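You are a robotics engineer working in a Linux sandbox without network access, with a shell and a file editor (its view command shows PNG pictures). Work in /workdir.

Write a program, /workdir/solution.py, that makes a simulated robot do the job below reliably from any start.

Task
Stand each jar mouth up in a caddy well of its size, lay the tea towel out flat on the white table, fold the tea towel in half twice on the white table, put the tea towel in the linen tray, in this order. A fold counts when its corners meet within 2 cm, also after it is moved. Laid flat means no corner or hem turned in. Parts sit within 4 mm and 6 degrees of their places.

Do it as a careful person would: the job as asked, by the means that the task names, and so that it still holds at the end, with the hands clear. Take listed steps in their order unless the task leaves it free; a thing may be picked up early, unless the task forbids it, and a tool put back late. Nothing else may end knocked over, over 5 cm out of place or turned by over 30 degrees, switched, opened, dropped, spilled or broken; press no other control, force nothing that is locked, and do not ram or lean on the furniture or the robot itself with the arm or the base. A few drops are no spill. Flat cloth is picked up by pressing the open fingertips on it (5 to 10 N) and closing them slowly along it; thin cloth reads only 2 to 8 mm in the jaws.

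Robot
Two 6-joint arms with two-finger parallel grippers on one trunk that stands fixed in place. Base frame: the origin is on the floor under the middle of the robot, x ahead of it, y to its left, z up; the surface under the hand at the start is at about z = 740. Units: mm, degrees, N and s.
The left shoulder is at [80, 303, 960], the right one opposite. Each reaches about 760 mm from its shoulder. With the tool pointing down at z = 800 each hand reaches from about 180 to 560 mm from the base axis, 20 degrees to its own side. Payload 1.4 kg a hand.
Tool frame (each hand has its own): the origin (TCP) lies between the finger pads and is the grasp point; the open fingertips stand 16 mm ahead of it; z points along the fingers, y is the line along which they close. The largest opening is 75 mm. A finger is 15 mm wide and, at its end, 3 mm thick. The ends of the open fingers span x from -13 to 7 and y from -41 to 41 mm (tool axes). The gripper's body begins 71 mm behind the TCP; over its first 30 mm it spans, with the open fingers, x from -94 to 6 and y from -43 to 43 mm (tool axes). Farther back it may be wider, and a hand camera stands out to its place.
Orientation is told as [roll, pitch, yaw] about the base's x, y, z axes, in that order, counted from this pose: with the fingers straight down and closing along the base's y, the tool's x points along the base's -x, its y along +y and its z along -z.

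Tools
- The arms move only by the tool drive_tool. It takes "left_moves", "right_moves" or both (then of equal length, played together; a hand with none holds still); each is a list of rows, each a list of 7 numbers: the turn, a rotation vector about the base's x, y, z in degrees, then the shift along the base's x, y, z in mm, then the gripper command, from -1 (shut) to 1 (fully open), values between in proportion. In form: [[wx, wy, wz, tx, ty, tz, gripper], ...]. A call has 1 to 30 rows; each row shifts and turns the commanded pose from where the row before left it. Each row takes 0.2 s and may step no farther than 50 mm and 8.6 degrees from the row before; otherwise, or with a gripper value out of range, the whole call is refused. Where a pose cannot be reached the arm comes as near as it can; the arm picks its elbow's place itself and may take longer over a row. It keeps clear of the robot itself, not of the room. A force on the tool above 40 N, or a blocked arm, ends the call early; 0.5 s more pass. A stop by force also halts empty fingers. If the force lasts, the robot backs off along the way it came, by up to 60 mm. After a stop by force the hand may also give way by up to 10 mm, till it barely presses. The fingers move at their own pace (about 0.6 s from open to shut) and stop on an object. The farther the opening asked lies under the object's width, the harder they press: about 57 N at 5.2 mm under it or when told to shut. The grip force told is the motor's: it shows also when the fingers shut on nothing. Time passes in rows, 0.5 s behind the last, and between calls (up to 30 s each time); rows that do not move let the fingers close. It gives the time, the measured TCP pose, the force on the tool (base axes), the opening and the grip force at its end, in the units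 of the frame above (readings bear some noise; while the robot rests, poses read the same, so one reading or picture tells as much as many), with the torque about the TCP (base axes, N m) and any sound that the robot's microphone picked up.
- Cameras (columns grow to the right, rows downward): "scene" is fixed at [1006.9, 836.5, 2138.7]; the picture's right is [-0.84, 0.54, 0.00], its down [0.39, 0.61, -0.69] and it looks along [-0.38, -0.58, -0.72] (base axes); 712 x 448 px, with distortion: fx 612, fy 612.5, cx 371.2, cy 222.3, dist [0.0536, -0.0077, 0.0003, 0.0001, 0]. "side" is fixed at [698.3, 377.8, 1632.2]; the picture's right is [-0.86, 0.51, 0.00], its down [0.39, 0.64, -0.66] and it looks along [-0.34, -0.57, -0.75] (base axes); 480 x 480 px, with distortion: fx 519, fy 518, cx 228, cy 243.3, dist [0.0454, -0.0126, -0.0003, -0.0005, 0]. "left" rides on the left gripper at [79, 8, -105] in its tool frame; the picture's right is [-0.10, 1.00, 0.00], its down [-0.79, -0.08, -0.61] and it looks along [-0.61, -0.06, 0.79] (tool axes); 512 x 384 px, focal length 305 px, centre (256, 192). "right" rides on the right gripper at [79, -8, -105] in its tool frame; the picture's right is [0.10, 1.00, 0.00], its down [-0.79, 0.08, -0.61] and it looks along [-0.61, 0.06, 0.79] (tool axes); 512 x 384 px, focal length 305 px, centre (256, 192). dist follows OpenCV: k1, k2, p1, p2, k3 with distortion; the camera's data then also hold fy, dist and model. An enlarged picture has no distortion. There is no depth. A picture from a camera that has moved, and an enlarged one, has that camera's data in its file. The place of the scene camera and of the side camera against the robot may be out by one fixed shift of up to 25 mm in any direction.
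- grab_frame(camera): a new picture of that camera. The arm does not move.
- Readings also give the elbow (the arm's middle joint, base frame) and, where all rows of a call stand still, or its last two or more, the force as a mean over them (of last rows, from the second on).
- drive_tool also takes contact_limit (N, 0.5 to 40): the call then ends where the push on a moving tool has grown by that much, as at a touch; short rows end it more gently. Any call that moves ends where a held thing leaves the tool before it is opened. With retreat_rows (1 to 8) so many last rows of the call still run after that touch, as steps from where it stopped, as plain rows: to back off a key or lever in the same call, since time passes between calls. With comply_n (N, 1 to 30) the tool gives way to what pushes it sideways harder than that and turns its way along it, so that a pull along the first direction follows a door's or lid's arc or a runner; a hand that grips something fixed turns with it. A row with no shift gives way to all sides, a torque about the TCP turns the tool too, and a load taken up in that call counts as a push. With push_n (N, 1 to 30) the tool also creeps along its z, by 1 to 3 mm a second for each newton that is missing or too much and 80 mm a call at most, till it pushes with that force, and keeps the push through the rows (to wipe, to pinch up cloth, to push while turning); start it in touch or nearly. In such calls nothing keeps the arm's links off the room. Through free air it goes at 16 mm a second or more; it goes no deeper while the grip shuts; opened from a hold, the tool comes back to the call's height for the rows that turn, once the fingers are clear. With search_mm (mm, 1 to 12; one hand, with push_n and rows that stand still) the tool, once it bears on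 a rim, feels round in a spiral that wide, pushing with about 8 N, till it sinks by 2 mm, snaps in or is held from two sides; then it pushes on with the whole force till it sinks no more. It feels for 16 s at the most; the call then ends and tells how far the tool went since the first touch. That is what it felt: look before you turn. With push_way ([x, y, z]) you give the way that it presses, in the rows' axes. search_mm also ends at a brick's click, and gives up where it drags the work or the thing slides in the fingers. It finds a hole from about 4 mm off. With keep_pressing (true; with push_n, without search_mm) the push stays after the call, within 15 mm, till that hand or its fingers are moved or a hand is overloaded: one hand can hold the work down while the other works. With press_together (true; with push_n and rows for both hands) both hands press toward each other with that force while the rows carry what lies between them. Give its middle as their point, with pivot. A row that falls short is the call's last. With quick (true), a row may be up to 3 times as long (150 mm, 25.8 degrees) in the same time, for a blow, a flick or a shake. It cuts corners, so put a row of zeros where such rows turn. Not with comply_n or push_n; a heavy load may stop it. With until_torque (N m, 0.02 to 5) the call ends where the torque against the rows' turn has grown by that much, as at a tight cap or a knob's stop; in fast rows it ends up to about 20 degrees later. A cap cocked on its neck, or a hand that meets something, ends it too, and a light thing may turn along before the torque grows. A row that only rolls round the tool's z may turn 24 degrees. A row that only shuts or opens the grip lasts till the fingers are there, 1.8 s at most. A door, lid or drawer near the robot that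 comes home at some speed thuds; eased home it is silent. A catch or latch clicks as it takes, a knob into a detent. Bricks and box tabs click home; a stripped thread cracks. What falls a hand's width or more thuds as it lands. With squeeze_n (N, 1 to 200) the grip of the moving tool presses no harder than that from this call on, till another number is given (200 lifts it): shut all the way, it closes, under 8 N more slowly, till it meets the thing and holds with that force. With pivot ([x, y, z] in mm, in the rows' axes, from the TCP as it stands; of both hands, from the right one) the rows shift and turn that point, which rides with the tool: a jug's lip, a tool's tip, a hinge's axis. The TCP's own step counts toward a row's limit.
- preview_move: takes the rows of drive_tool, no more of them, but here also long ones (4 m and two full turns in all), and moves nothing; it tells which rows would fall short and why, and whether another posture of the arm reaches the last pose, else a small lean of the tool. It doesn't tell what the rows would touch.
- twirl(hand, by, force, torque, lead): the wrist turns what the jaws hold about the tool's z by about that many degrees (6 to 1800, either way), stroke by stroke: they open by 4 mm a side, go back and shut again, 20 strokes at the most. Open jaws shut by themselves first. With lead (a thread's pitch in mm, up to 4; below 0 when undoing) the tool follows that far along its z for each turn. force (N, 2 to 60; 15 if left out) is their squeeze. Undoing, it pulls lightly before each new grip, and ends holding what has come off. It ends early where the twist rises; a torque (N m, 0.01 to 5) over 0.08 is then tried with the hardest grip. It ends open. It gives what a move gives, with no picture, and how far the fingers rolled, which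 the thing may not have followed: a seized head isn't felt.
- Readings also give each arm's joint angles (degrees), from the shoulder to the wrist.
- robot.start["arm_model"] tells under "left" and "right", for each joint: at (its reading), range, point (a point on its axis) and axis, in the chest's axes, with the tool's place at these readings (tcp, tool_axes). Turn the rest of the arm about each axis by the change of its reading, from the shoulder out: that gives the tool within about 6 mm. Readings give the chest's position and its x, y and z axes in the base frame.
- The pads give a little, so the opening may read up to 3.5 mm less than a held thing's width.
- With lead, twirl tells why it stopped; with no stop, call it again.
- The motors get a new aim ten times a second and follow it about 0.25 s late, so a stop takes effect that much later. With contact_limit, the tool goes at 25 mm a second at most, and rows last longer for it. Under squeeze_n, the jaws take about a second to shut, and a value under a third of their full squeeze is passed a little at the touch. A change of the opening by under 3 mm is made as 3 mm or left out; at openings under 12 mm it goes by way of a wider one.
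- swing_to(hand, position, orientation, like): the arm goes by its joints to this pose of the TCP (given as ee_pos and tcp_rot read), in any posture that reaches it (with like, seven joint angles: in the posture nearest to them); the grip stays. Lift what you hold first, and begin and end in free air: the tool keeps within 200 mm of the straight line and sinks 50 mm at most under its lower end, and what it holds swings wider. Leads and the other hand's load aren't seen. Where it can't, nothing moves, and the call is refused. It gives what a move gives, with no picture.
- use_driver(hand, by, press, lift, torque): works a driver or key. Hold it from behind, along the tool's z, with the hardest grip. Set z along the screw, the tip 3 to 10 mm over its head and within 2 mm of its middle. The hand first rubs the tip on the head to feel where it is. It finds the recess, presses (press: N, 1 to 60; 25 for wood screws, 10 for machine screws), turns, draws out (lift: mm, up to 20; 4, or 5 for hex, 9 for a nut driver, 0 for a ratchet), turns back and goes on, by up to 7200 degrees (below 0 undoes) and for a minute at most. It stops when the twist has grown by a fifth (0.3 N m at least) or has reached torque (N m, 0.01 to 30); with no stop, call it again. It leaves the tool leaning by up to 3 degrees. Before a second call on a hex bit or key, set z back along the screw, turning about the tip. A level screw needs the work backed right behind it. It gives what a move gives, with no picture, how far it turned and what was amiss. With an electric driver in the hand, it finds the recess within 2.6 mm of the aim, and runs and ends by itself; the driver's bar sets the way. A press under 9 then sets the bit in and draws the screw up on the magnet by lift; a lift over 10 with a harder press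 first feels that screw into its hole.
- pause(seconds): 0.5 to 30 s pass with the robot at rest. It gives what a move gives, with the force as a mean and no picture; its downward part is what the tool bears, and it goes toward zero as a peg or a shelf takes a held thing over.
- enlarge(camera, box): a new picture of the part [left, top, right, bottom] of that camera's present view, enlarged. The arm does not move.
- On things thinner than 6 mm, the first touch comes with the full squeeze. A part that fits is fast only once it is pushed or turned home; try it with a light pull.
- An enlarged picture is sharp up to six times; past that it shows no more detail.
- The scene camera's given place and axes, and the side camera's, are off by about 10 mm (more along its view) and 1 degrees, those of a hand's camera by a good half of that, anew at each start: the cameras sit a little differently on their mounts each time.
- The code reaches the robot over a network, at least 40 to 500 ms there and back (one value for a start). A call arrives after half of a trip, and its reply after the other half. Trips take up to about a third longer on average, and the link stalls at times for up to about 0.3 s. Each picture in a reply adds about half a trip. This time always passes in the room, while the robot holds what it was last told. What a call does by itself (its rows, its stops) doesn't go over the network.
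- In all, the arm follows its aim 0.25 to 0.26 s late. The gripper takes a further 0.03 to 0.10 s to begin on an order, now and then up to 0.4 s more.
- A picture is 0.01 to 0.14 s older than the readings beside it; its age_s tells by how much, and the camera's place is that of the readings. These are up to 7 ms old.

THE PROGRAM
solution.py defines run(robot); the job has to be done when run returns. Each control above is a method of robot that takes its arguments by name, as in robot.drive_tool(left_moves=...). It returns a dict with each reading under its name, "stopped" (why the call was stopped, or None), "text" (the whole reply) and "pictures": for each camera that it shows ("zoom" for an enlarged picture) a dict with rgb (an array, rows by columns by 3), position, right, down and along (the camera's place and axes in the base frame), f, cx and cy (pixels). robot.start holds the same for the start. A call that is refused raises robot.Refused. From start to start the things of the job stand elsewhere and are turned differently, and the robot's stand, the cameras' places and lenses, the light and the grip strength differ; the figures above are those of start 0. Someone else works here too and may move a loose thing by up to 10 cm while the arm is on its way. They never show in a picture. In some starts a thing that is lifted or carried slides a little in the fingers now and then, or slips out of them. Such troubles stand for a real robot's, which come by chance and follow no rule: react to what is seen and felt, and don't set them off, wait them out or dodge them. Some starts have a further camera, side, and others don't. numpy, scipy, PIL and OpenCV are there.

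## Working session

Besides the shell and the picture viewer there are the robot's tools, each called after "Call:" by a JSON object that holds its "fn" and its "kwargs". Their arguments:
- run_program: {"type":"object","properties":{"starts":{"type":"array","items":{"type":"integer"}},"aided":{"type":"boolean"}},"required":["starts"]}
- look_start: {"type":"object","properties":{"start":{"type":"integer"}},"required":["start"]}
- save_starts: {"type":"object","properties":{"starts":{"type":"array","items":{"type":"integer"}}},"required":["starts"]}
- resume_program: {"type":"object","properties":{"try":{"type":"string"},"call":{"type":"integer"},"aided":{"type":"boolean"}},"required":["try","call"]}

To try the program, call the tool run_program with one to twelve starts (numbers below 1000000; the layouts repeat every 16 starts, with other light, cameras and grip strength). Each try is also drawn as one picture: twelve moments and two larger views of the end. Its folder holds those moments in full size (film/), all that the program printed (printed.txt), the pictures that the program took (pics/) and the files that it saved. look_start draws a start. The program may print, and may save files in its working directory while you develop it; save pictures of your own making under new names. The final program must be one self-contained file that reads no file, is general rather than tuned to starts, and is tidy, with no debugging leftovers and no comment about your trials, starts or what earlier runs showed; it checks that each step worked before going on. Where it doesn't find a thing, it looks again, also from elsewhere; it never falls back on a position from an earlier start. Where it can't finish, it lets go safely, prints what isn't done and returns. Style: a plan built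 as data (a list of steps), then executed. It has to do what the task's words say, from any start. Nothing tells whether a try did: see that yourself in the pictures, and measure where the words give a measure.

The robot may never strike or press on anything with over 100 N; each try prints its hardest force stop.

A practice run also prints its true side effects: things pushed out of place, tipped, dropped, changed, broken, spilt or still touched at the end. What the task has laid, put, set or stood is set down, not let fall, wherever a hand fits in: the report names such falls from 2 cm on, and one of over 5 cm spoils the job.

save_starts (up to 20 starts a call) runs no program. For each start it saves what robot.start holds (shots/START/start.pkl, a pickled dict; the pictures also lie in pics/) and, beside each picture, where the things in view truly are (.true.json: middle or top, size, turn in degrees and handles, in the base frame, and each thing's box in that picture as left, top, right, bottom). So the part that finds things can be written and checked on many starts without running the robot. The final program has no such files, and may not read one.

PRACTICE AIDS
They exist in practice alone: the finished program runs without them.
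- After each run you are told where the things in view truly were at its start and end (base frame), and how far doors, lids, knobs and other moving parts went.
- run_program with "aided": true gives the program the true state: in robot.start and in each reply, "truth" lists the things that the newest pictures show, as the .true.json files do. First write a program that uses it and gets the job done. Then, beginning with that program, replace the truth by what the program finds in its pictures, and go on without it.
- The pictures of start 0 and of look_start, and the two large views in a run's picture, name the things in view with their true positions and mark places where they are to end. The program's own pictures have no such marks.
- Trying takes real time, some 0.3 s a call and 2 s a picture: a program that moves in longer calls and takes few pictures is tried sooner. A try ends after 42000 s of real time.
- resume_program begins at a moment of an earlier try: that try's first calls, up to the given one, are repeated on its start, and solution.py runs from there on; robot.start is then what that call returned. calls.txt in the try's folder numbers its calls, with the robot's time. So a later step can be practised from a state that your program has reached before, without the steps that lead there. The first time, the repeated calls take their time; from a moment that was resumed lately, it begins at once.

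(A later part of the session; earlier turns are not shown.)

```bash
cd /workdir; cat dev/c.sh; dev/r.sh
```

```text
#!/bin/bash
grep -v SAVED | sed 's/array//g; s/\. *,/,/g; s/\.\]/]/g; s/[()]//g; s/, */ /g; s/  */ /g; s/ r[0-9]* c[0-9]*\]/]/'"; s/'//g"
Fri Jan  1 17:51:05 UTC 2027
runs/053_start1/
[6 671s] see_towel t006 area 1.00 seen 1.00 rag 9 sides [382 316 386 310] err [10 3 8 7]
[6 671s] best_haul c1.1 gap79 r [ 441 -131]>[ 562 -136] l [456 145]>[562 165] [MIDDLE_PINCH] np.float641.9
[12 698s] sight right 0.98 [-2.2 -2.9] true [[1.0 -3.0] [24.0 310.0]]
[13 698s] sight left 0.98 [6.3 5.7] true [[6.0 -3.0] [-17.0 -316.0]]
[22 722s] pinch [[1 2 8] [-1 1 3]] [[644 152 6] [287 178 1] [265 -132 1] [620 -162 2]] [357 356 315 310 473 475] [2.7 11 2.7 12]
[26 733s] carry [[-2 2 0] [-2 -1 -1]] [[396 176 1] [388 177 2] [379 -134 2] [391 -141 1]] [8 14 317 311 311 318] [2.7 12 2.7 13]
[30 739s] run [[396 176 1] [388 177 2] [379 -133 2] [391 -140 1]] [8 14 316 310 310 317] [41.7 0 41.7 0] 
[36 747s] see_towel t036 area 0.48 seen 1.00 rag 7 sides [180 316 191 310] err [12 5 4 10]
[36 747s] pale [0.78 0.62 0. ] [[1 0 0]]
[36 747s] best_haul c2.7 gap46 l [547 138]>[307 44] r [ 405 -106]>[581 -57] [RESTING_TOUCH] np.float6426.5
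[46 781s] run [[299 -92 1] [298 -100 1] [607 -80 5] [611 -72 1]] [8 10 312 309 308 314] [13.7 0 13.7 0] 
[52 791s] see_towel t052 area 0.49 seen 1.00 rag 13 sides [187 311 191 316] err [ 5 3 3 11]
[52 791s] best_haul c2.4 gap45 r [345 -79]>[537 -70] l [323 66]>[519 93] [DOUBLE_HEM_PINCH] np.float645.0
[58 808s] sight right 0.96 [-8. -0.4] true [[-0.0 -3.0] [1.0 5.0]]
[59 808s] sight left 0.83 [-8.8 -4.5] true [[-0.0 -3.0] [1.0 5.0]]
[66 821s] send stopped in row 5 left hand: the force on the tool passed its limit at 48 N the readings are from after the stop; the commanded pose is now the measured one
[76 841s] send stopped in row 4 left hand: the force on the tool passed its limit at 48 N the readings are from after the stop; the commanded pose is now the measured one
[86 861s] send stopped in row 3 left hand: the force on the tool passed its limit at 53 N the readings are from after the stop; the commanded pose is now the measured one
[89 864s] send TROUBLE something slipped from the fingers
[99 883s] send stopped in row 3 left hand: the force on the tool passed its limit at 47 N the readings are from after the stop; the commanded pose is now the measured one
[102 887s] send TROUBLE something slipped from the fingers
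[107 899s] pinch TROUBLE the fingers do not catch the towel
[107 899s] run TROUBLE the fingers do not catch the towel
[117 914s] see_towel t117 area 0.38 seen 1.00 rag 17 sides [182 255 199 235] err [22 15 3 10]
Traceback most recent call last:
 File "solution.py" line 2951 in run
 try: experimentSPY
 ~~~~~~~~~~^^^^^
 File "solution.py" line 3078 in experiment
 w.halve; saypale w.pale w.creases; w.quarter; saypale w.pale w.creases; savest quartered; w.stow; tellst end
 ~~~~~~~~~^^
 File "solution.py" line 2861 in quarter
 self.foldHALVED QUARTERED lambda: turnoversself.station self.towel self.pale self.creases[0] TOWEL_WIDTH / 2 - HEM_GATHERED
 ~~~~~~~~~^^^^^^^^^^^^^^^^^^^^^^^^^^^^^^^^^^^^^^^^^^^^^^^^^^^^^^^^^^^^^^^^^^^^^^^^^^^^^^^^^^^^^^^^^^^^^^^^^^^^^^^^^^^^^^^^^^^^^^^^^^^^
 File "solution.py" line 2851 in fold
 raise Trouble"the corners of the fold do not meet"
<run_path>.Trouble: the corners of the fold do not meet

[117 914s] END maxrss 320
```

View /workdir/view/a.png

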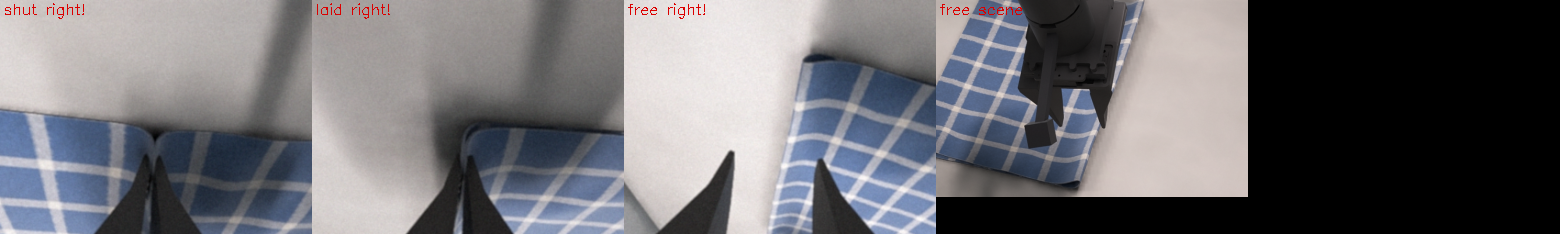

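```bash
cd /workdir/dev; python3 t41.py 053_start1 59 78 | cut -c1-210; python3 - <<'E'
from lg import *
L=load('053_start1',False)
for i in (65,66): 
    n,k,r=L[i]; print(n,{a:np.round(b,1).tolist() for a,b in k.items() if 'left' in a}); print(r['text'][:700])
E
```

```text
60 [281.3  63.7  16.5] c6.6 [0 0 2] 64.0 0.0| [304.9 -81.1  18.8] c-6.6 [0 0 1] 64.4 0.0| [ 295  -99  294 -107  603  -91  607  -83] 
61 [285.8  58.8  -1.6] c8.5 [-2  2 12] 64.0 0.7| [303.7 -80.9   3.9] c-6.4 [-1 -1 18] 64.0 0.0| [ 295 -100  294 -108  603  -91  607  -83] 
62 [281.6  61.2  18.9] c7.2 [-1  0 -3] 64.0 0.0| [303.6 -80.9   3.9] c-6.4 [-2 -1 20] 64.4 0.1| [ 296 -100  294 -108  603  -91  607  -83] 
63 [282.4  60.8  -1.2] c8.2 [-1  0 10] 64.0 0.1| [303.6 -80.9   3.9] c-6.5 [-1 -2 18] 64.4 0.0| [ 295 -100  294 -108  603  -91  607  -83] 
64 [272.3  54.7   3.7] c5.2 [0 0 2] 36.7 0.0| [308.9 -78.3   2.3] c-5.1 [3 2 3] 20.7 1.8| [ 293 -103  304 -113  592  -85  595  -77] stopped in row 5 (left hand): the force on the tool passed its limit at 48 N (
65 [272.2  54.4   4.2] c5.1 [0 0 1] 36.7 0.1| [309.7 -79.3   2.5] c-5.2 [1 2 3] 19.9 0.6| [ 294 -105  303 -111  592  -86  595  -77] 
66 [272.1  54.3   4.2] c5.1 [-1  0  0] 36.7 0.2| [309.  -78.2   2.4] c-5.2 [1 0 2] 19.9 0.7| [ 294 -105  303 -111  592  -86  595  -77] 
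67 [293.3  53.2   2.6] c4.3 [-6  3 16] 19.5 0.0| [319.7 -80.2   0.4] c-5.2 [-7  0 18] 19.5 0.4| [ 303 -104  313 -111  582  -73  585  -64] 
68 [300.8  52.5   3. ] c5.7 [-4  0 12] 2.7 23.9| [328.1 -79.2   0.8] c-6.5 [-5 -1 16] 3.1 23.9| [ 328 -110  326 -108  582  -73  585  -64] 
69 [301.2  49.6  14.5] c5.5 [ 0 -1 -2] 2.7 22.4| [327.9 -79.3   9.5] c-6.3 [ 0  0 -2] 3.1 24.0| [ 326 -110  325 -109  582  -72  585  -64] 
70 [287.5  55.4  24.6] c7.9 [ 2 -2 -3] 2.7 22.5| [326.3 -75.8  10.4] c-5.9 [ 0  2 -2] 3.1 23.6| [ 325 -105  324 -105  582  -73  585  -64] 
71 [281.9  61.2  20.3] c6.8 [ 1 -2 -2] 64.4 0.1| [326.7 -76.8  10.5] c-6.0 [ 0  0 -2] 3.1 23.6| [ 325 -106  324 -106  582  -73  585  -64] 
72 [283.1  61.2  19.7] c7.1 [-1  2  2] 64.4 0.0| [326.8 -76.7  10.7] c-6.0 [-1  0 -2] 3.1 23.8| [ 325 -106  325 -106  582  -73  585  -64] 
73 [283.1  59.8  -1.5] c7.5 [-1  2 11] 64.4 0.1| [327.1 -76.6  10.9] c-6.0 [ 0 -1 -1] 3.1 23.6| [ 326 -106  325 -106  582  -73  585  -64] 
74 [269.5  53.4   3.1] c4.1 [-2  5 10] 28.9 7.4| [326.7 -76.7  10.7] c-6.0 [ 0  1 -1] 3.1 23.4| [ 326 -106  325 -106  578  -62  581  -54] stopped in row 4 (left hand): the force on the tool passed its limit at 
75 [269.3  52.3   3.9] c4.1 [-1  0  0] 31.6 0.0| [326.5 -76.6  10.7] c-5.9 [-1  0  0] 3.1 23.5| [ 326 -106  325 -106  578  -62  581  -54] 
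76 [269.3  52.3   3.9] c4.1 [0 0 0] 31.6 0.0| [326.3 -76.4  10.7] c-5.9 [0 1 0] 3.1 23.8| [ 326 -106  325 -106  578  -62  581  -54] 
77 [289.1  47.2   2.5] c3.3 [-5  2 17] 17.9 1.4| [326.3 -76.4  10.7] c-5.9 [ 1  0 -1] 3.1 23.6| [ 326 -106  325 -106  574  -53  577  -46] 
78 [294.1  46.5   2.5] c4.1 [-4  2 16] 2.3 9.0| [326.3 -76.4  10.6] c-5.9 [0 0 0] 3.1 23.5| [ 326 -107  325 -107  574  -53  577  -46] 
swing_to {}
time: 820.5
left_ee_pos: [263.8, 60.6, 760.3]
left_tcp_rot: [4.4, -45.3, -95.0]
left_ft_force: [0.1, 0.4, 1.2]
left_torque: [0.02, -0.07, 0.01]
left_width: 36.7
left_grip_force: 0.1
left_joint angles: [37.4, 21.7, 0.0, 150.5, -24.6, 56.1, -45.7]
left_elbow: [154.0, 228.1, 1205.0]
right_ee_pos: [305.3, -86.4, 758.4]
right_tcp_rot: [-4.0, -9.1, 93.0]
right_ft_force: [1.4, 1.9, 3.3]
right_torque: [-0.04, 0.0, 0.01]
right_width: 19.9
right_grip_force: 0.6
right_joint angles: [44.6, 29.1, 0.0, 123.1, 18.8, 85.9, -47.7]
right_elbow: [166.1, -195.9, 1190.9]
chest position: [-0.0, -0.1, 959.8]
chest axes: [[1.0, 0.0, 0.0001], [0.0, 1.0, 0.0], [-0.0001, 0.0, 1.0]]
stops so far: 1, the hardest at 48 N
swing_to {}
time: 821.4
left_ee_pos: [263.7, 60.5, 760.3]
left_tcp_rot: [4.4, -45.3, -95.1]
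left_ft_force: [-1.2, 0.3, 0.5]
left_torque: [0.01, -0.01, -0.01]
left_width: 36.7
left_grip_force: 0.2
left_joint angles: [37.4, 21.7, 0.0, 150.5, -24.6, 56.1, -45.7]
left_elbow: [153.0, 227.9, 1204.9]
right_ee_pos: [306.1, -86.9, 758.3]
right_tcp_rot: [-4.1, -9.1, 93.0]
right_ft_force: [0.8, 0.0, 2.0]
right_torque: [-0.02, 0.01, -0.02]
right_width: 19.9
right_grip_force: 0.7
right_joint angles: [44.6, 29.1, 0.0, 123.1, 18.7, 86.0, -47.8]
right_elbow: [166.1, -195.9, 1190.9]
chest position: [-0.0, -0.1, 959.8]
chest axes: [[1.0, 0.0, 0.0], [0.0, 1.0, 0.0], [0.0, 0.0, 1.0]]
stops so far: 1, the hardest at 48 N
```

```bash
cd /workdir/dev; cat > t45.py <<'E'
"""compliance at the pressed postures of hem pinches"""
import sys; from lg import *
import sol; from sol import *
sys.modules['__main__'].__dict__.update({k:v for k,v in sol.__dict__.items() if isinstance(v,type)})
import lg
for run in sys.argv[1:]:
    L=lg.load(run+'_start1',False); st=pickle.load(open('/workdir/runs/026_start1/t325.pk','rb'))[0]; prev=None
    for i,(n,k,r) in enumerate(L):
        if 'left_ee_pos' not in r: continue
        old=[(m.joints,m.width,m.force,m.tip) for m in st.arms]
        for m in st.arms:
            o=m.read; m.take(r); m.sense=np.where(abs(m.read-o)>0.002,np.sign(m.read-o),m.sense)
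        for m,(q,w,f,tip) in zip(st.arms,old):
            if w>60 and w<70 and m.width<55 and tip[2]<750:
                p,T=m.forward(q); y=T[:,1]*np.sign(T[2,1]); u=unit(at_height(y,0.)); J=m.jacobian(q,tip-y*w/2); C=J@np.diag(1/STIFFNESS)@J.T/1000
                cant=C[3:,:3].T@np.cross(y,UP)  # change of cant per newton
                print(run,i,m.name[0],'lean %.0f'%(np.arcsin(T[2,0])/DEG),'cant %.1f'%(y[2]/DEG),'Czz %.2f Czu %.2f Cuu %.1f Cvu %.1f'%(C[2,2],u@C[:3,2],u@C[:3,:3]@u,left_of(u)@C[:3,:3]@u),'dcant/Fu %.2f /Fz %.2f'%(cant@u/DEG,cant[2]/DEG),'f',f.round(),'->',((m.tip-tip)@np.array([u,left_of(u),UP]).T).round(),m.width,m.force.round(),(r['stopped'] or '')[:30],(q/DEG).round())
E
python3 t45.py 047 048 050 051 052 053 | cut -c1-230
```

```text
048 28 l lean -9 cant 4.9 Czz 2.01 Czu 0.96 Cuu 7.0 Cvu -2.1 dcant/Fu 1.40 /Fz 0.18 f [ 0.  1. 14.] -> [19.  1. -4.] 18.7 [-5.  2. 14.]  [-52.  40. 104.  26.   2.  37.]
048 28 r lean -30 cant 4.5 Czz 1.48 Czu 1.56 Cuu 9.5 Cvu 1.5 dcant/Fu 1.97 /Fz 0.25 f [-0. -5. 25.] -> [28.  9. -2.] 18.3 [-6. -2. 18.]  [ 22.  21. 139.   4. -26. -66.]
050 37 r lean 0 cant 6.7 Czz 1.25 Czu 0.93 Cuu 7.9 Cvu 2.6 dcant/Fu 1.62 /Fz 0.20 f [ 0.  0. 15.] -> [17. -2. -2.] 18.7 [-1.  1.  5.] stopped in row 5 (left hand):  [ 39.  29. 125.  21.   4. -54.]
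051 32 l lean -39 cant 6.8 Czz 3.33 Czu 2.21 Cuu 7.9 Cvu -1.9 dcant/Fu 1.57 /Fz 0.42 f [-1.  8. 22.] -> [ 8. -9. -4.] 18.3 [-6.  5. 17.]  [-41.  30. 133. -16.  23.  41.]
051 32 r lean 0 cant 6.3 Czz 1.28 Czu 0.93 Cuu 8.0 Cvu 2.5 dcant/Fu 1.63 /Fz 0.19 f [ 0.  2. 16.] -> [15. -3. -3.] 18.3 [-5. -0. 14.]  [ 38.  30. 124.  22.   4. -55.]
052 32 l lean -39 cant 6.1 Czz 3.33 Czu 2.11 Cuu 7.7 Cvu -2.0 dcant/Fu 1.54 /Fz 0.40 f [-2.  9. 19.] -> [ 0. -7. -0.] 17.9 [ 2. -1.  0.] stopped in row 5 (left hand):  [-42.  30. 133. -17.  23.  39.]
052 32 r lean 0 cant 6.3 Czz 1.27 Czu 0.94 Cuu 8.1 Cvu 2.5 dcant/Fu 1.65 /Fz 0.19 f [ 0.  2. 15.] -> [ 5. -1. -2.] 18.3 [3. 1. 2.] stopped in row 5 (left hand):  [ 38.  29. 124.  21.   4. -56.]
053 64 l lean -40 cant 8.2 Czz 2.54 Czu 2.10 Cuu 7.9 Cvu -2.2 dcant/Fu 1.63 /Fz 0.40 f [-1.  0. 10.] -> [-10.  -6.   5.] 36.7 [ 0. -0.  2.] stopped in row 5 (left hand):  [-39.  23. 151. -28.  25.  44.]
053 64 r lean -10 cant 6.5 Czz 1.33 Czu 1.22 Cuu 7.6 Cvu 2.6 dcant/Fu 1.56 /Fz 0.23 f [-1. -2. 18.] -> [ 5.  2. -2.] 20.7 [3. 2. 3.] stopped in row 5 (left hand):  [ 46.  27. 126.  15.  -3. -47.]
053 74 l lean -40 cant 7.5 Czz 2.54 Czu 2.04 Cuu 7.9 Cvu -2.3 dcant/Fu 1.63 /Fz 0.39 f [-1.  2. 11.] -> [-14.  -6.   5.] 28.9 [-2.  5. 10.] stopped in row 4 (left hand):  [-39.  23. 150. -27.  25.  44.]
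053 84 l lean -40 cant 7.6 Czz 2.56 Czu 2.04 Cuu 7.9 Cvu -2.2 dcant/Fu 1.63 /Fz 0.39 f [-1.  0. 14.] -> [-4. -4.  3.] 48.8 [-1.  0.  2.] stopped in row 3 (left hand):  [-38.  23. 151. -28.  25.  44.]
053 97 l lean -40 cant 8.1 Czz 2.56 Czu 2.10 Cuu 8.0 Cvu -2.2 dcant/Fu 1.64 /Fz 0.41 f [-2.  1. 14.] -> [-6. -5.  4.] 49.5 [-0.  0.  2.] stopped in row 3 (left hand):  [-38.  24. 151. -28.  25.  45.]
```

```bash
cd /workdir/dev; sed -i "s|'dcant/Fu %.2f /Fz %.2f'%(cant@u/DEG,cant\[2\]/DEG)|'F(lag10)',(np.array([u,left_of(u),UP])@np.linalg.solve(C[:3,:3],-10*u)).round(1)|" t45.py; python3 t45.py 048 050 051 052 053 | cut -c1-170
```

```text
048 28 l lean -9 cant 4.9 Czz 2.01 Czu 0.96 Cuu 7.0 Cvu -2.1 F(lag10) [-1.6 -0.3  0.5] f [ 0.  1. 14.] -> [19.  1. -4.] 18.7 [-5.  2. 14.]  [-52.  40. 104.  26.   2.  37.
048 28 r lean -30 cant 4.5 Czz 1.48 Czu 1.56 Cuu 9.5 Cvu 1.5 F(lag10) [-1.3 -0.1  1.5] f [-0. -5. 25.] -> [28.  9. -2.] 18.3 [-6. -2. 18.]  [ 22.  21. 139.   4. -26. -66.
050 37 r lean 0 cant 6.7 Czz 1.25 Czu 0.93 Cuu 7.9 Cvu 2.6 F(lag10) [-1.6  0.6  1.2] f [ 0.  0. 15.] -> [17. -2. -2.] 18.7 [-1.  1.  5.] stopped in row 5 (left hand):  [ 
051 32 l lean -39 cant 6.8 Czz 3.33 Czu 2.21 Cuu 7.9 Cvu -1.9 F(lag10) [-1.6  0.4  1.5] f [-1.  8. 22.] -> [ 8. -9. -4.] 18.3 [-6.  5. 17.]  [-41.  30. 133. -16.  23.  41
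051 32 r lean 0 cant 6.3 Czz 1.28 Czu 0.93 Cuu 8.0 Cvu 2.5 F(lag10) [-1.6  0.6  1.2] f [ 0.  2. 16.] -> [15. -3. -3.] 18.3 [-5. -0. 14.]  [ 38.  30. 124.  22.   4. -55.]
052 32 l lean -39 cant 6.1 Czz 3.33 Czu 2.11 Cuu 7.7 Cvu -2.0 F(lag10) [-1.6  0.3  1.3] f [-2.  9. 19.] -> [ 0. -7. -0.] 17.9 [ 2. -1.  0.] stopped in row 5 (left hand): 
052 32 r lean 0 cant 6.3 Czz 1.27 Czu 0.94 Cuu 8.1 Cvu 2.5 F(lag10) [-1.6  0.6  1.2] f [ 0.  2. 15.] -> [ 5. -1. -2.] 18.3 [3. 1. 2.] stopped in row 5 (left hand):  [ 38.
053 64 l lean -40 cant 8.2 Czz 2.54 Czu 2.10 Cuu 7.9 Cvu -2.2 F(lag10) [-1.6  0.5  2. ] f [-1.  0. 10.] -> [-10.  -6.   5.] 36.7 [ 0. -0.  2.] stopped in row 5 (left hand
053 64 r lean -10 cant 6.5 Czz 1.33 Czu 1.22 Cuu 7.6 Cvu 2.6 F(lag10) [-1.6  0.4  1.1] f [-1. -2. 18.] -> [ 5.  2. -2.] 20.7 [3. 2. 3.] stopped in row 5 (left hand):  [ 4
053 74 l lean -40 cant 7.5 Czz 2.54 Czu 2.04 Cuu 7.9 Cvu -2.3 F(lag10) [-1.6  0.4  1.8] f [-1.  2. 11.] -> [-14.  -6.   5.] 28.9 [-2.  5. 10.] stopped in row 4 (left hand
053 84 l lean -40 cant 7.6 Czz 2.56 Czu 2.04 Cuu 7.9 Cvu -2.2 F(lag10) [-1.6  0.4  1.8] f [-1.  0. 14.] -> [-4. -4.  3.] 48.8 [-1.  0.  2.] stopped in row 3 (left hand): 
053 97 l lean -40 cant 8.1 Czz 2.56 Czu 2.10 Cuu 8.0 Cvu -2.2 F(lag10) [-1.6  0.5  2. ] f [-2.  1. 14.] -> [-6. -5.  4.] 49.5 [-0.  0.  2.] stopped in row 3 (left hand): 
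```

```bash
cd /workdir/dev; python3 - <<'E'
from lg import *
L=load('053_start1',False)
for i in (63,64,74,84):
    n,k,r=L[i]; print(i,n,np.round(k['left_moves'],1).tolist()); print({a:r[a] for a in r if a.startswith('left') or a=='time'}); print(r['stopped'])
E
```

```text
63 drive_tool [[0.2, 0.3, 0.2, -0.5, 0.4, -12.4, 0.7], [0.0, 0.0, -0.0, -0.1, 0.1, -4.1, 0.7], [1.2, 0.5, -1.0, -9.2, 8.1, -9.7, 0.7], [0.0, 0.0, -0.0, -0.2, 0.1, -3.9, 0.7], [0.0, 0.0, -0.0, -0.2, 0.2, -3.9, 0.7], [0.0, 0.0, -0.0, -0.2, 0.1, -2.1, 0.7], [0.0, 0.0, -0.0, -0.1, 0.0, -0.8, 0.7], [4.3, 3.9, 0.7, -17.3, 17.9, -14.6, 0.7], [0.0, 0.0, 0.0, 0.0, 0.0, 0.0, 0.7]]
{'time': 818.2, 'left_ee_pos': [272.3, 66.2, 754.2], 'left_tcp_rot': [8.2, -42.3, -93.3], 'left_ft_force': [-1.2, 0.1, 9.6], 'left_torque': [0.01, -0.26, 0.03], 'left_width': 64.0, 'left_grip_force': 0.1, 'left_joint angles': [38.6, 22.4, 0.0, 151.7, -28.5, 62.5, -42.9], 'left_elbow': [154.1, 225.1, 1204.1], "left joints allow a turn about the tool's z of": [10.0, -50.0]}
None
64 drive_tool [[-0.1, 0.1, 0.0, 9.0, -0.7, -0.3, 0.7], [-0.1, 0.0, 0.0, 5.3, -0.2, -0.1, 0.4], [-0.1, 0.0, 0.0, 5.3, -0.1, -0.1, 0.1], [-0.1, 0.0, 0.0, 5.3, -0.0, -0.1, -0.2], [-0.1, 0.0, 0.0, 5.3, 0.1, -0.0, -0.5]]
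{'time': 819.6, 'left_ee_pos': [263.9, 60.8, 759.8], 'left_tcp_rot': [4.5, -45.1, -95.1], 'left_ft_force': [0.3, -0.3, 2.0], 'left_torque': [0.01, 0.02, -0.02], 'left_width': 36.7, 'left_grip_force': 0.0, 'left_joint angles': [37.5, 21.8, 0.0, 150.4, -24.5, 56.4, -45.7], 'left_elbow': [154.0, 228.1, 1205.0], "left joints allow a turn about the tool's z of": [40.0, -70.0]}
stopped in row 5 (left hand): the force on the tool passed its limit at 48 N (the readings are from after the stop); the commanded pose is now the measured one
74 drive_tool [[-0.2, 0.1, 0.0, 8.9, -0.8, -0.3, 0.7], [-0.1, 0.1, 0.0, 5.2, -0.3, -0.1, 0.4], [-0.1, 0.1, 0.0, 5.3, -0.2, -0.1, 0.1], [-0.1, 0.0, 0.0, 5.3, -0.1, -0.1, -0.2], [-0.1, 0.0, 0.0, 5.3, -0.0, -0.1, -0.5]]
{'time': 838.9, 'left_ee_pos': [261.2, 59.5, 759.3], 'left_tcp_rot': [2.8, -45.0, -93.6], 'left_ft_force': [-1.7, 4.6, 9.8], 'left_torque': [0.06, -0.26, -0.02], 'left_width': 28.9, 'left_grip_force': 7.4, 'left_joint angles': [37.8, 21.9, 0.0, 150.1, -23.8, 56.2, -44.8], 'left_elbow': [154.0, 227.1, 1205.1], "left joints allow a turn about the tool's z of": [50.0, -70.0]}
stopped in row 4 (left hand): the force on the tool passed its limit at 48 N (the readings are from after the stop); the commanded pose is now the measured one
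84 drive_tool [[-0.2, 0.1, 0.0, 8.8, -0.8, -0.3, 0.7], [-0.1, 0.1, 0.0, 5.2, -0.3, -0.1, 0.4], [-0.1, 0.1, 0.0, 5.2, -0.2, -0.1, 0.1], [-0.1, 0.1, 0.0, 5.2, -0.1, -0.1, -0.2], [-0.1, 0.1, 0.0, 5.2, 0.0, -0.0, -0.5]]
{'time': 858.9, 'left_ee_pos': [269.5, 60.9, 757.5], 'left_tcp_rot': [6.4, -44.2, -94.3], 'left_ft_force': [-0.8, 0.2, 1.6], 'left_torque': [0.0, -0.03, -0.06], 'left_width': 48.8, 'left_grip_force': 0.1, 'left_joint angles': [38.1, 22.4, 0.0, 150.7, -26.9, 59.1, -44.1], 'left_elbow': [155.0, 226.0, 1204.1], "left joints allow a turn about the tool's z of": [40.0, -70.0]}
stopped in row 3 (left hand): the force on the tool passed its limit at 53 N (the readings are from after the stop); the commanded pose is now the measured one
```

```bash
cd /workdir; cat > /tmp/e.py <<'E'
import sys; sys.path.insert(0,'/workdir/dev'); from ed import *
f='72_towel_haul.py'
sub(f,("force=6, bulk=3, cant=7 * DEG","force=6, bulk=2, cant=4.5 * DEG"),
('''            arm, line = pull.arm, at_height(pull.arm.pose[1][:, 1], 0.0)
            inward = arm.shift_tip(arm.joints, -kind.lead * line * (line @ heading(pull.outward[0]))) - arm.joints
''','''            arm, (_, tool) = pull.arm, pull.arm.pose
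            line = at_height(tool[:, 1], 0.0) * (tool[:, 1] @ heading(pull.outward[0]))
            canted = arm.reach_tip(arm.tip, tilted(-0.6 * kind.cant * -line) @ tool)
            inward = arm.shift_tip(canted, -kind.lead * line) - arm.joints
'''.replace("-0.6 * kind.cant * -line","0.6 * kind.cant * line")))
E
python3 /tmp/e.py; cat >> dev/kit3.py <<'E'
def lenient():
    FLAT.least=(285,365); FLAT.raggedness=20; HALVED.least,HALVED.most,HALVED.raggedness=(170,285),(215,335),25
    QUARTERED.least,QUARTERED.most,QUARTERED.raggedness=(110,140),(200,240),40
def hands(st): return [(a.name[0],(a.tip-[0,0,740]).round(1),round(float(abs(a.pose[1][2,1])/DEG),1),round(float(np.arcsin(a.pose[1][2,0])/DEG)),a.force.round(),SPY.last[a.name+'_torque'],a.width,a.grip_force) for a in st.arms]
def take_over(robot,path):
    st=restore(robot,path)
    for a in st.arms: a.take(robot.start); a.opening=a.width; st.rig.resync(a)
    return st
def stepwise(st):
    old=Rig.send
    def send(rig,aims,openings=None):
        if openings is None or len(openings)!=5: return old(rig,aims,openings)
        say('pressed',hands(st))
        for k in range(5):
            f=old(rig,{a:q[k:k+1] for a,q in aims.items()},openings[k:k+1]); say('  row',k,hands(st),state(st)[0],(f or '')[:80])
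            if f: return f
    Rig.send=send
E
cat > dev/x_r.py <<'E'
def experiment(robot):
    st=take_over(robot,'/workdir/runs/026_start1/t325.pk'); watch_work(st); w=TowelWork(st); lenient(); stepwise(st)
    w.pale,w.creases=np.array([-.62,.78,0]),[np.array([0,1.,0])]; st.room.towel=table_points(st.room.table)[:,:2]
    w.quarter(); save(st,'quartered'); w.stow(); tell(st,'end')
E
python3 build.py x_r.py; sed -n 44,48p runs/053_start1/calls.txt; sed -n 368,380p runs/053_start1/calls.txt; wc -l runs/053_start1/calls.txt
```

```text
3097 lines
44 79.5 s grab_frame
45 83.1 s drive_tool
46 83.2 s grab_frame
47 86.4 s drive_tool
48 86.5 s grab_frame
368 771.2 s drive_tool
369 777.8 s drive_tool
370 778.6 s drive_tool
371 780.9 s drive_tool
372 784.8 s drive_tool
373 784.9 s grab_frame
374 791.1 s drive_tool
375 791.3 s grab_frame
376 791.5 s enlarge
377 791.7 s enlarge
378 797.7 s drive_tool
379 803.0 s drive_tool
380 808.2 s drive_tool
442 runs/053_start1/calls.txt
```

Call:
{"fn": "resume_program", "kwargs": {"try": "053_start1", "call": 377, "aided": true}}

```text
start 1: the program ran to its end; ended at 926 s after 77 calls; force stops 0; side effects: none; picture: runs/054_start1/film.png
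truly, at the start (base frame, mm): jar caddy middle [563.0, 397.0, 757.0], turned -108.0 degrees; small washed jar middle [315.0, 358.0, 773.0], turned 122.0 degrees; small washed jar middle [332.0, 94.0, 773.0], turned -70.0 degrees; large washed jar middle [498.0, 188.0, 787.0], turned 0.0 degrees; large washed jar middle [415.0, 139.0, 787.0], turned -31.0 degrees; tea towel middle [500.0, -30.0, 761.0], its own corners [[495.0, -18.0, 745.0], [471.0, -165.0, 755.0], [515.0, -67.0, 799.0], [549.0, 115.0, 741.0]], 24% lying open; white table top [542.0, -35.0, 740.0], turned 90.0 degrees; tray top [442.0, -355.0, 744.0], turned -90.0 degrees; linen tray middle [442.0, -355.0, 752.0], turned -90.0 degrees
truly, at the end (base frame, mm): jar caddy middle [559.0, 400.0, 757.0], turned -108.0 degrees; small washed jar middle [512.0, 415.0, 783.0], turned 52.0 degrees; small washed jar middle [453.0, 433.0, 783.0], turned -5.0 degrees; large washed jar middle [581.0, 392.0, 797.0], turned 5.0 degrees; large washed jar middle [655.0, 369.0, 797.0], turned -1.0 degrees; tea towel middle [438.0, -340.0, 752.0], its own corners [[505.0, -427.0, 754.0], [530.0, -414.0, 762.0], [536.0, -402.0, 751.0], [535.0, -392.0, 747.0]], 24% lying open; white table top [542.0, -35.0, 740.0], turned 90.0 degrees; tray top [442.0, -355.0, 744.0], turned -90.0 degrees; linen tray middle [442.0, -355.0, 752.0], turned -90.0 degrees
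```

```bash
cd /workdir; dev/r.sh | cut -c1-260; sed -i 's/cut -c1-220/cut -c1-270/' dev/r.sh
```

```text
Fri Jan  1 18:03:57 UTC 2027
runs/054_start1/
[8 801s] see_towel t008 area 0.50 seen 1.00 rag 12 sides [191 310 193 316] err [ 8 0 2 10]
[8 801s] best_haul c2.3 gap46 r [344 -81]>[536 -70] l [322 68]>[518 95] [DOUBLE_HEM_PINCH] np.float644.6
[14 816s] sight right 0.96 [-7.1 1.6] true [[0.0 0.0] [1.0 8.0]]
[15 816s] sight left 0.86 [-6.9 -2.4] true [[0.0 0.0] [1.0 8.0]]
[19 826s] pressed [l [283.9 61.6 0.5] 5.5 -41 [-2 1 12] [0.02 -0.36 0.08] 64.0 0.1 r [305.2 -81.1 2.6] 4.2 -10 [ 0 0 14] [-0.12 0.48 0.0] 64.0 0.1]
[20 826s] row 0 [l [286.5 61.5 0. ] 5.9 -41 [-4 3 14] [0.01 -0.41 0.09] 64.0 0.0 r [306.6 -81.9 2.4] 4.1 -10 [-2 -3 17] [-0.09 0.5 -0.02] 64.4 0.0] [[299 -93 1] [298 -101 1] [607 -80 5] [611 -72 1]] 
[21 828s] row 1 [l [284.4 60.3 0.2] 5.8 -41 [-8 3 16] [-0.02 -0.79 0.12] 54.2 8.6 r [302.7 -82.8 1. ] 2.6 -10 [-5 -1 17] [-0.1 0.29 0.02] 53.4 1.7] [[296 -92 1] [293 -100 1] [607 -80 5] [610 -73 1]] 
[22 829s] row 2 [l [280 59.1 1.5] 4.3 -42 [-9 6 20] [-0.03 -0.85 0.15] 44.5 11.9 r [304.1 -83.1 0.6] 2.6 -10 [-6 -1 18] [-0.09 -0.11 -0.02] 41.7 0.8] [[291 -92 1] [288 -100 1] [602 -80 5] [606 -71 1]] 
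[23 830s] row 3 [l [275.4 57.6 2.2] 2.9 -43 [-12 7 25] [0.01 -0.79 0.01] 33.5 14.7 r [311.4 -82.7 0.6] 3.4 -10 [-6 -2 17] [-0.07 -0.21 -0.09] 30.4 0.0] [[297 -93 1] [300 -100 2] [597 -73 5] [600 -64 1]] 
[24 832s] row 4 [l [293.2 52.1 2.9] 4.4 -44 [-6 -0 14] [-0.08 -0.11 -0.04] 19.9 0.1 r [322.8 -80.2 0.8] 5.2 -10 [-5 -1 16] [-0.06 0.0 -0.03] 19.9 1.0] [[315 -93 2] [316 -97 3] [592 -63 5] [595 -55 1]] 
[28 840s] pinch [[24 6 9] [ 17 -14 13]] [[332 -90 12] [331 -94 11] [592 -63 5] [596 -54 1]] [4 11 267 264 262 269] [2.7 21 3.9 60]
[32 850s] sight right 0.88 [-17.9 12.9] true [[-11.0 20.0] [-8.0 28.0]]
[36 855s] carry [[0 2 0] [ 0 -4 3]] [[521 -67 21] [521 -72 21] [596 -62 5] [599 -54 1]] [5 9 81 78 77 83] [2.7 21 3.9 60]
[40 860s] run [[554 -62 17] [598 -67 18] [597 -62 3] [599 -54 1]] [44 8 48 16 45 21] [23.8 0 23.8 0] [[-33 1 7] [11 -6 8] [10 -1 -7] [12 7 -9]]
[46 868s] see_towel t046 area 0.21 seen 1.00 rag 10 sides [185 138 178 142] err [47 4 5 11]
[50 876s] best_haul c0.5 gap999 r [477 9]>[ 394 -354] [TOWING_PINCH] np.float644.4
[56 890s] pressed [l [156.2 440.1 286.8] 0.6 -25 [1 0 1] [-0.02 0.02 0.05] 23.8 0.1 r [447 6.1 0.1] 0.7 -10 [-1 2 15] [-0.03 -0.38 0.03] 53.8 0.1]
[57 891s] row 0 [l [156.2 440.3 286.5] 0.6 -25 [ 1 -0 1] [-0.05 0.03 0.01] 23.8 0.1 r [447.5 6.1 0. ] 1.4 -9 [-6 -2 14] [-0.04 -0.39 -0.02] 53.4 0.1] [[555 -62 17] [598 -68 18] [597 -62 3] [599 -54 1]] 
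[58 893s] row 1 [l [156.1 440.3 286.4] 0.6 -25 [1 0 2] [-0.05 0.01 -0.01] 23.8 0.1 r [451.7 6.9 0.2] 1.7 -9 [-7 -3 15] [0.0 -0.35 -0.04] 45.2 0.0] [[565 -58 6] [598 -68 18] [597 -62 3] [599 -54 1]] 
[59 894s] row 2 [l [156.1 440.4 286.4] 0.6 -25 [1 1 1] [-0.05 0.0 0.02] 23.8 0.0 r [455.7 7.4 -0.2] 1.9 -9 [-6 -3 14] [-0.06 -0.31 -0.04] 37.1 0.0] [[564 -63 6] [597 -67 20] [597 -62 4] [599 -54 1]] 
[60 895s] row 3 [l [156.1 440.4 286.3] 0.6 -25 [1 0 2] [-0.03 0.04 -0.01] 23.8 0.1 r [459.5 7.5 -0. ] 2.2 -9 [-6 -2 13] [-0.04 -0.23 -0.04] 28.9 0.1] [[564 -63 6] [596 -67 20] [597 -62 4] [599 -54 1]] 
[61 896s] row 4 [l [156.1 440.4 286.2] 0.6 -25 [1 0 2] [-0.03 0.03 -0.03] 23.8 0.1 r [462.1 7.8 -0.1] 2.5 -9 [-7 -2 14] [-0.07 -0.16 0.03] 19.5 5.2] [[561 -65 6] [593 -69 20] [594 -63 4] [597 -56 1]] 
[65 905s] pinch [[ 7 -0 8]] [[557 -66 6] [596 -71 17] [595 -65 2] [598 -58 1]] [41 8 42 16 38 21] [23.8 0 3.1 16]
[67 911s] carry [[-0 -0 -1]] [[511 -418 13] [536 -404 23] [542 -393 12] [541 -383 7]] [30 11 46 17 40 27] [23.8 0 3.1 16]
[71 915s] run [[513 -418 14] [538 -404 22] [543 -392 11] [542 -382 7]] [29 11 47 17 40 27] [23.8 0 54.2 0] [[22 18 0] [-3 5 8] [-10 -7 -2] [-9 -17 -6]]
[77 925s] see_towel t077 area 0.18 seen 1.00 rag 7 sides [178 151 135 141] err [27 3 13 21]
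[77 925s] end [[513 -418 14] [538 -404 22] [543 -392 11] [542 -382 7]] [29 11 47 17 40 27] [23.8 0 54.2 0] 0.24 793.0
[77 925s] END maxrss 283
```

View /workdir/view/a.png

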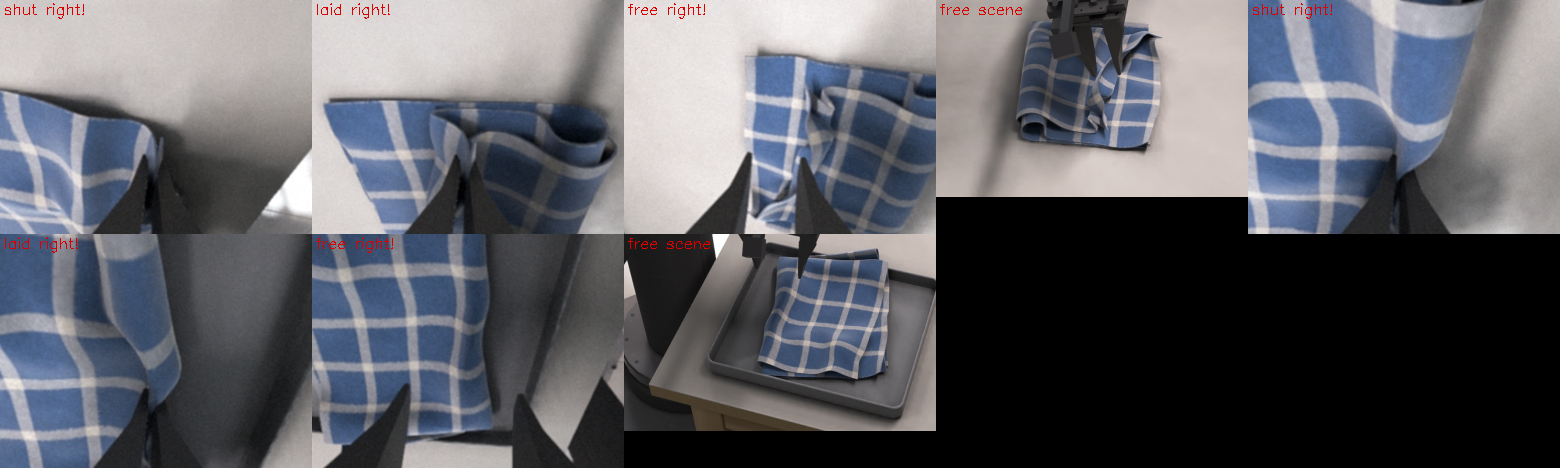

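```bash
cd /workdir/dev; cat > t46.py <<'E'
"""sight patches with the true corners"""
import sys; from lg import *
import sol; from sol import *
sys.modules['__main__'].__dict__.update({k:v for k,v in sol.__dict__.items() if isinstance(v,type)})
exec(open('jr.py').read()); exec(open('tw.py').read())
st,known=pickle.load(open('/workdir/runs/026_start1/t325.pk','rb'))
V=logviews(sys.argv[1],st)
class R: pass
ims=[]
for i in map(int,sys.argv[2:]):
    v=V[i]; R.known={**known,**{t['name']:t for t in v.truth}}; c=towel_truth(st,R); g=Grid(st.arms[0].tip_at(v.posture[0]+0) if 0 else v.on_plane(np.array([256,230.]),744),100,.5)
    im=np.ascontiguousarray(g.map(v,v.rgb,744.)[...,::-1])
    for k,p in enumerate(c): cv2.circle(im,tuple(g.to_cells(p).round().astype(int).tolist()),3,(0,0,255),-1); cv2.putText(im,str(k),tuple((g.to_cells(p)+5).round().astype(int).tolist()),0,.5,(0,0,255))
    for a,b in((1,2),(0,1)): cv2.line(im,tuple(g.to_cells(c[a]).round().astype(int).tolist()),tuple(g.to_cells(c[b]).round().astype(int).tolist()),(0,0,255))
    im[~g.shown(v,744.)]//=2; ims.append(im); print(i,v.camera.name,v.position.round(),(v.posture[0]/DEG).round(),v.posture[1],(v.camera.arm.to_true(*v.posture)-v.posture[0])/DEG)
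cv2.imwrite('../view/a.png',np.hstack(ims))
E
python3 t46.py 054_start1 14 15 32; grep -n "def to_cells" -A3 ../src/40*.py
```

```text
14 right [ 316. -183.  910.] [ 43.  19. 119.  33.  -5. -50.] [ 1.  1.  1. -1.  1. -1.] [ 0.6   0.21 -0.29 -0.73  0.71  0.13]
15 left [288. 214. 852.] [-36.   5. 144.  -0.  30.  44.] [-1.  1.  1. -1.  1.  1.] [ 0.45  0.54 -0.51  0.4  -2.69  1.5 ]
32 right [ 509. -158.  895.] [ 29.  56.  59.  57.  -9. -64.] [-1.  1. -1.  1. -1. -1.] [ 0.98  0.47 -0.15 -0.91  0.84  0.13]
86:    def to_cells(self, points):
87-        return (np.asarray(points)[..., :2] - self.origin) / self.cell
88-
89-
```

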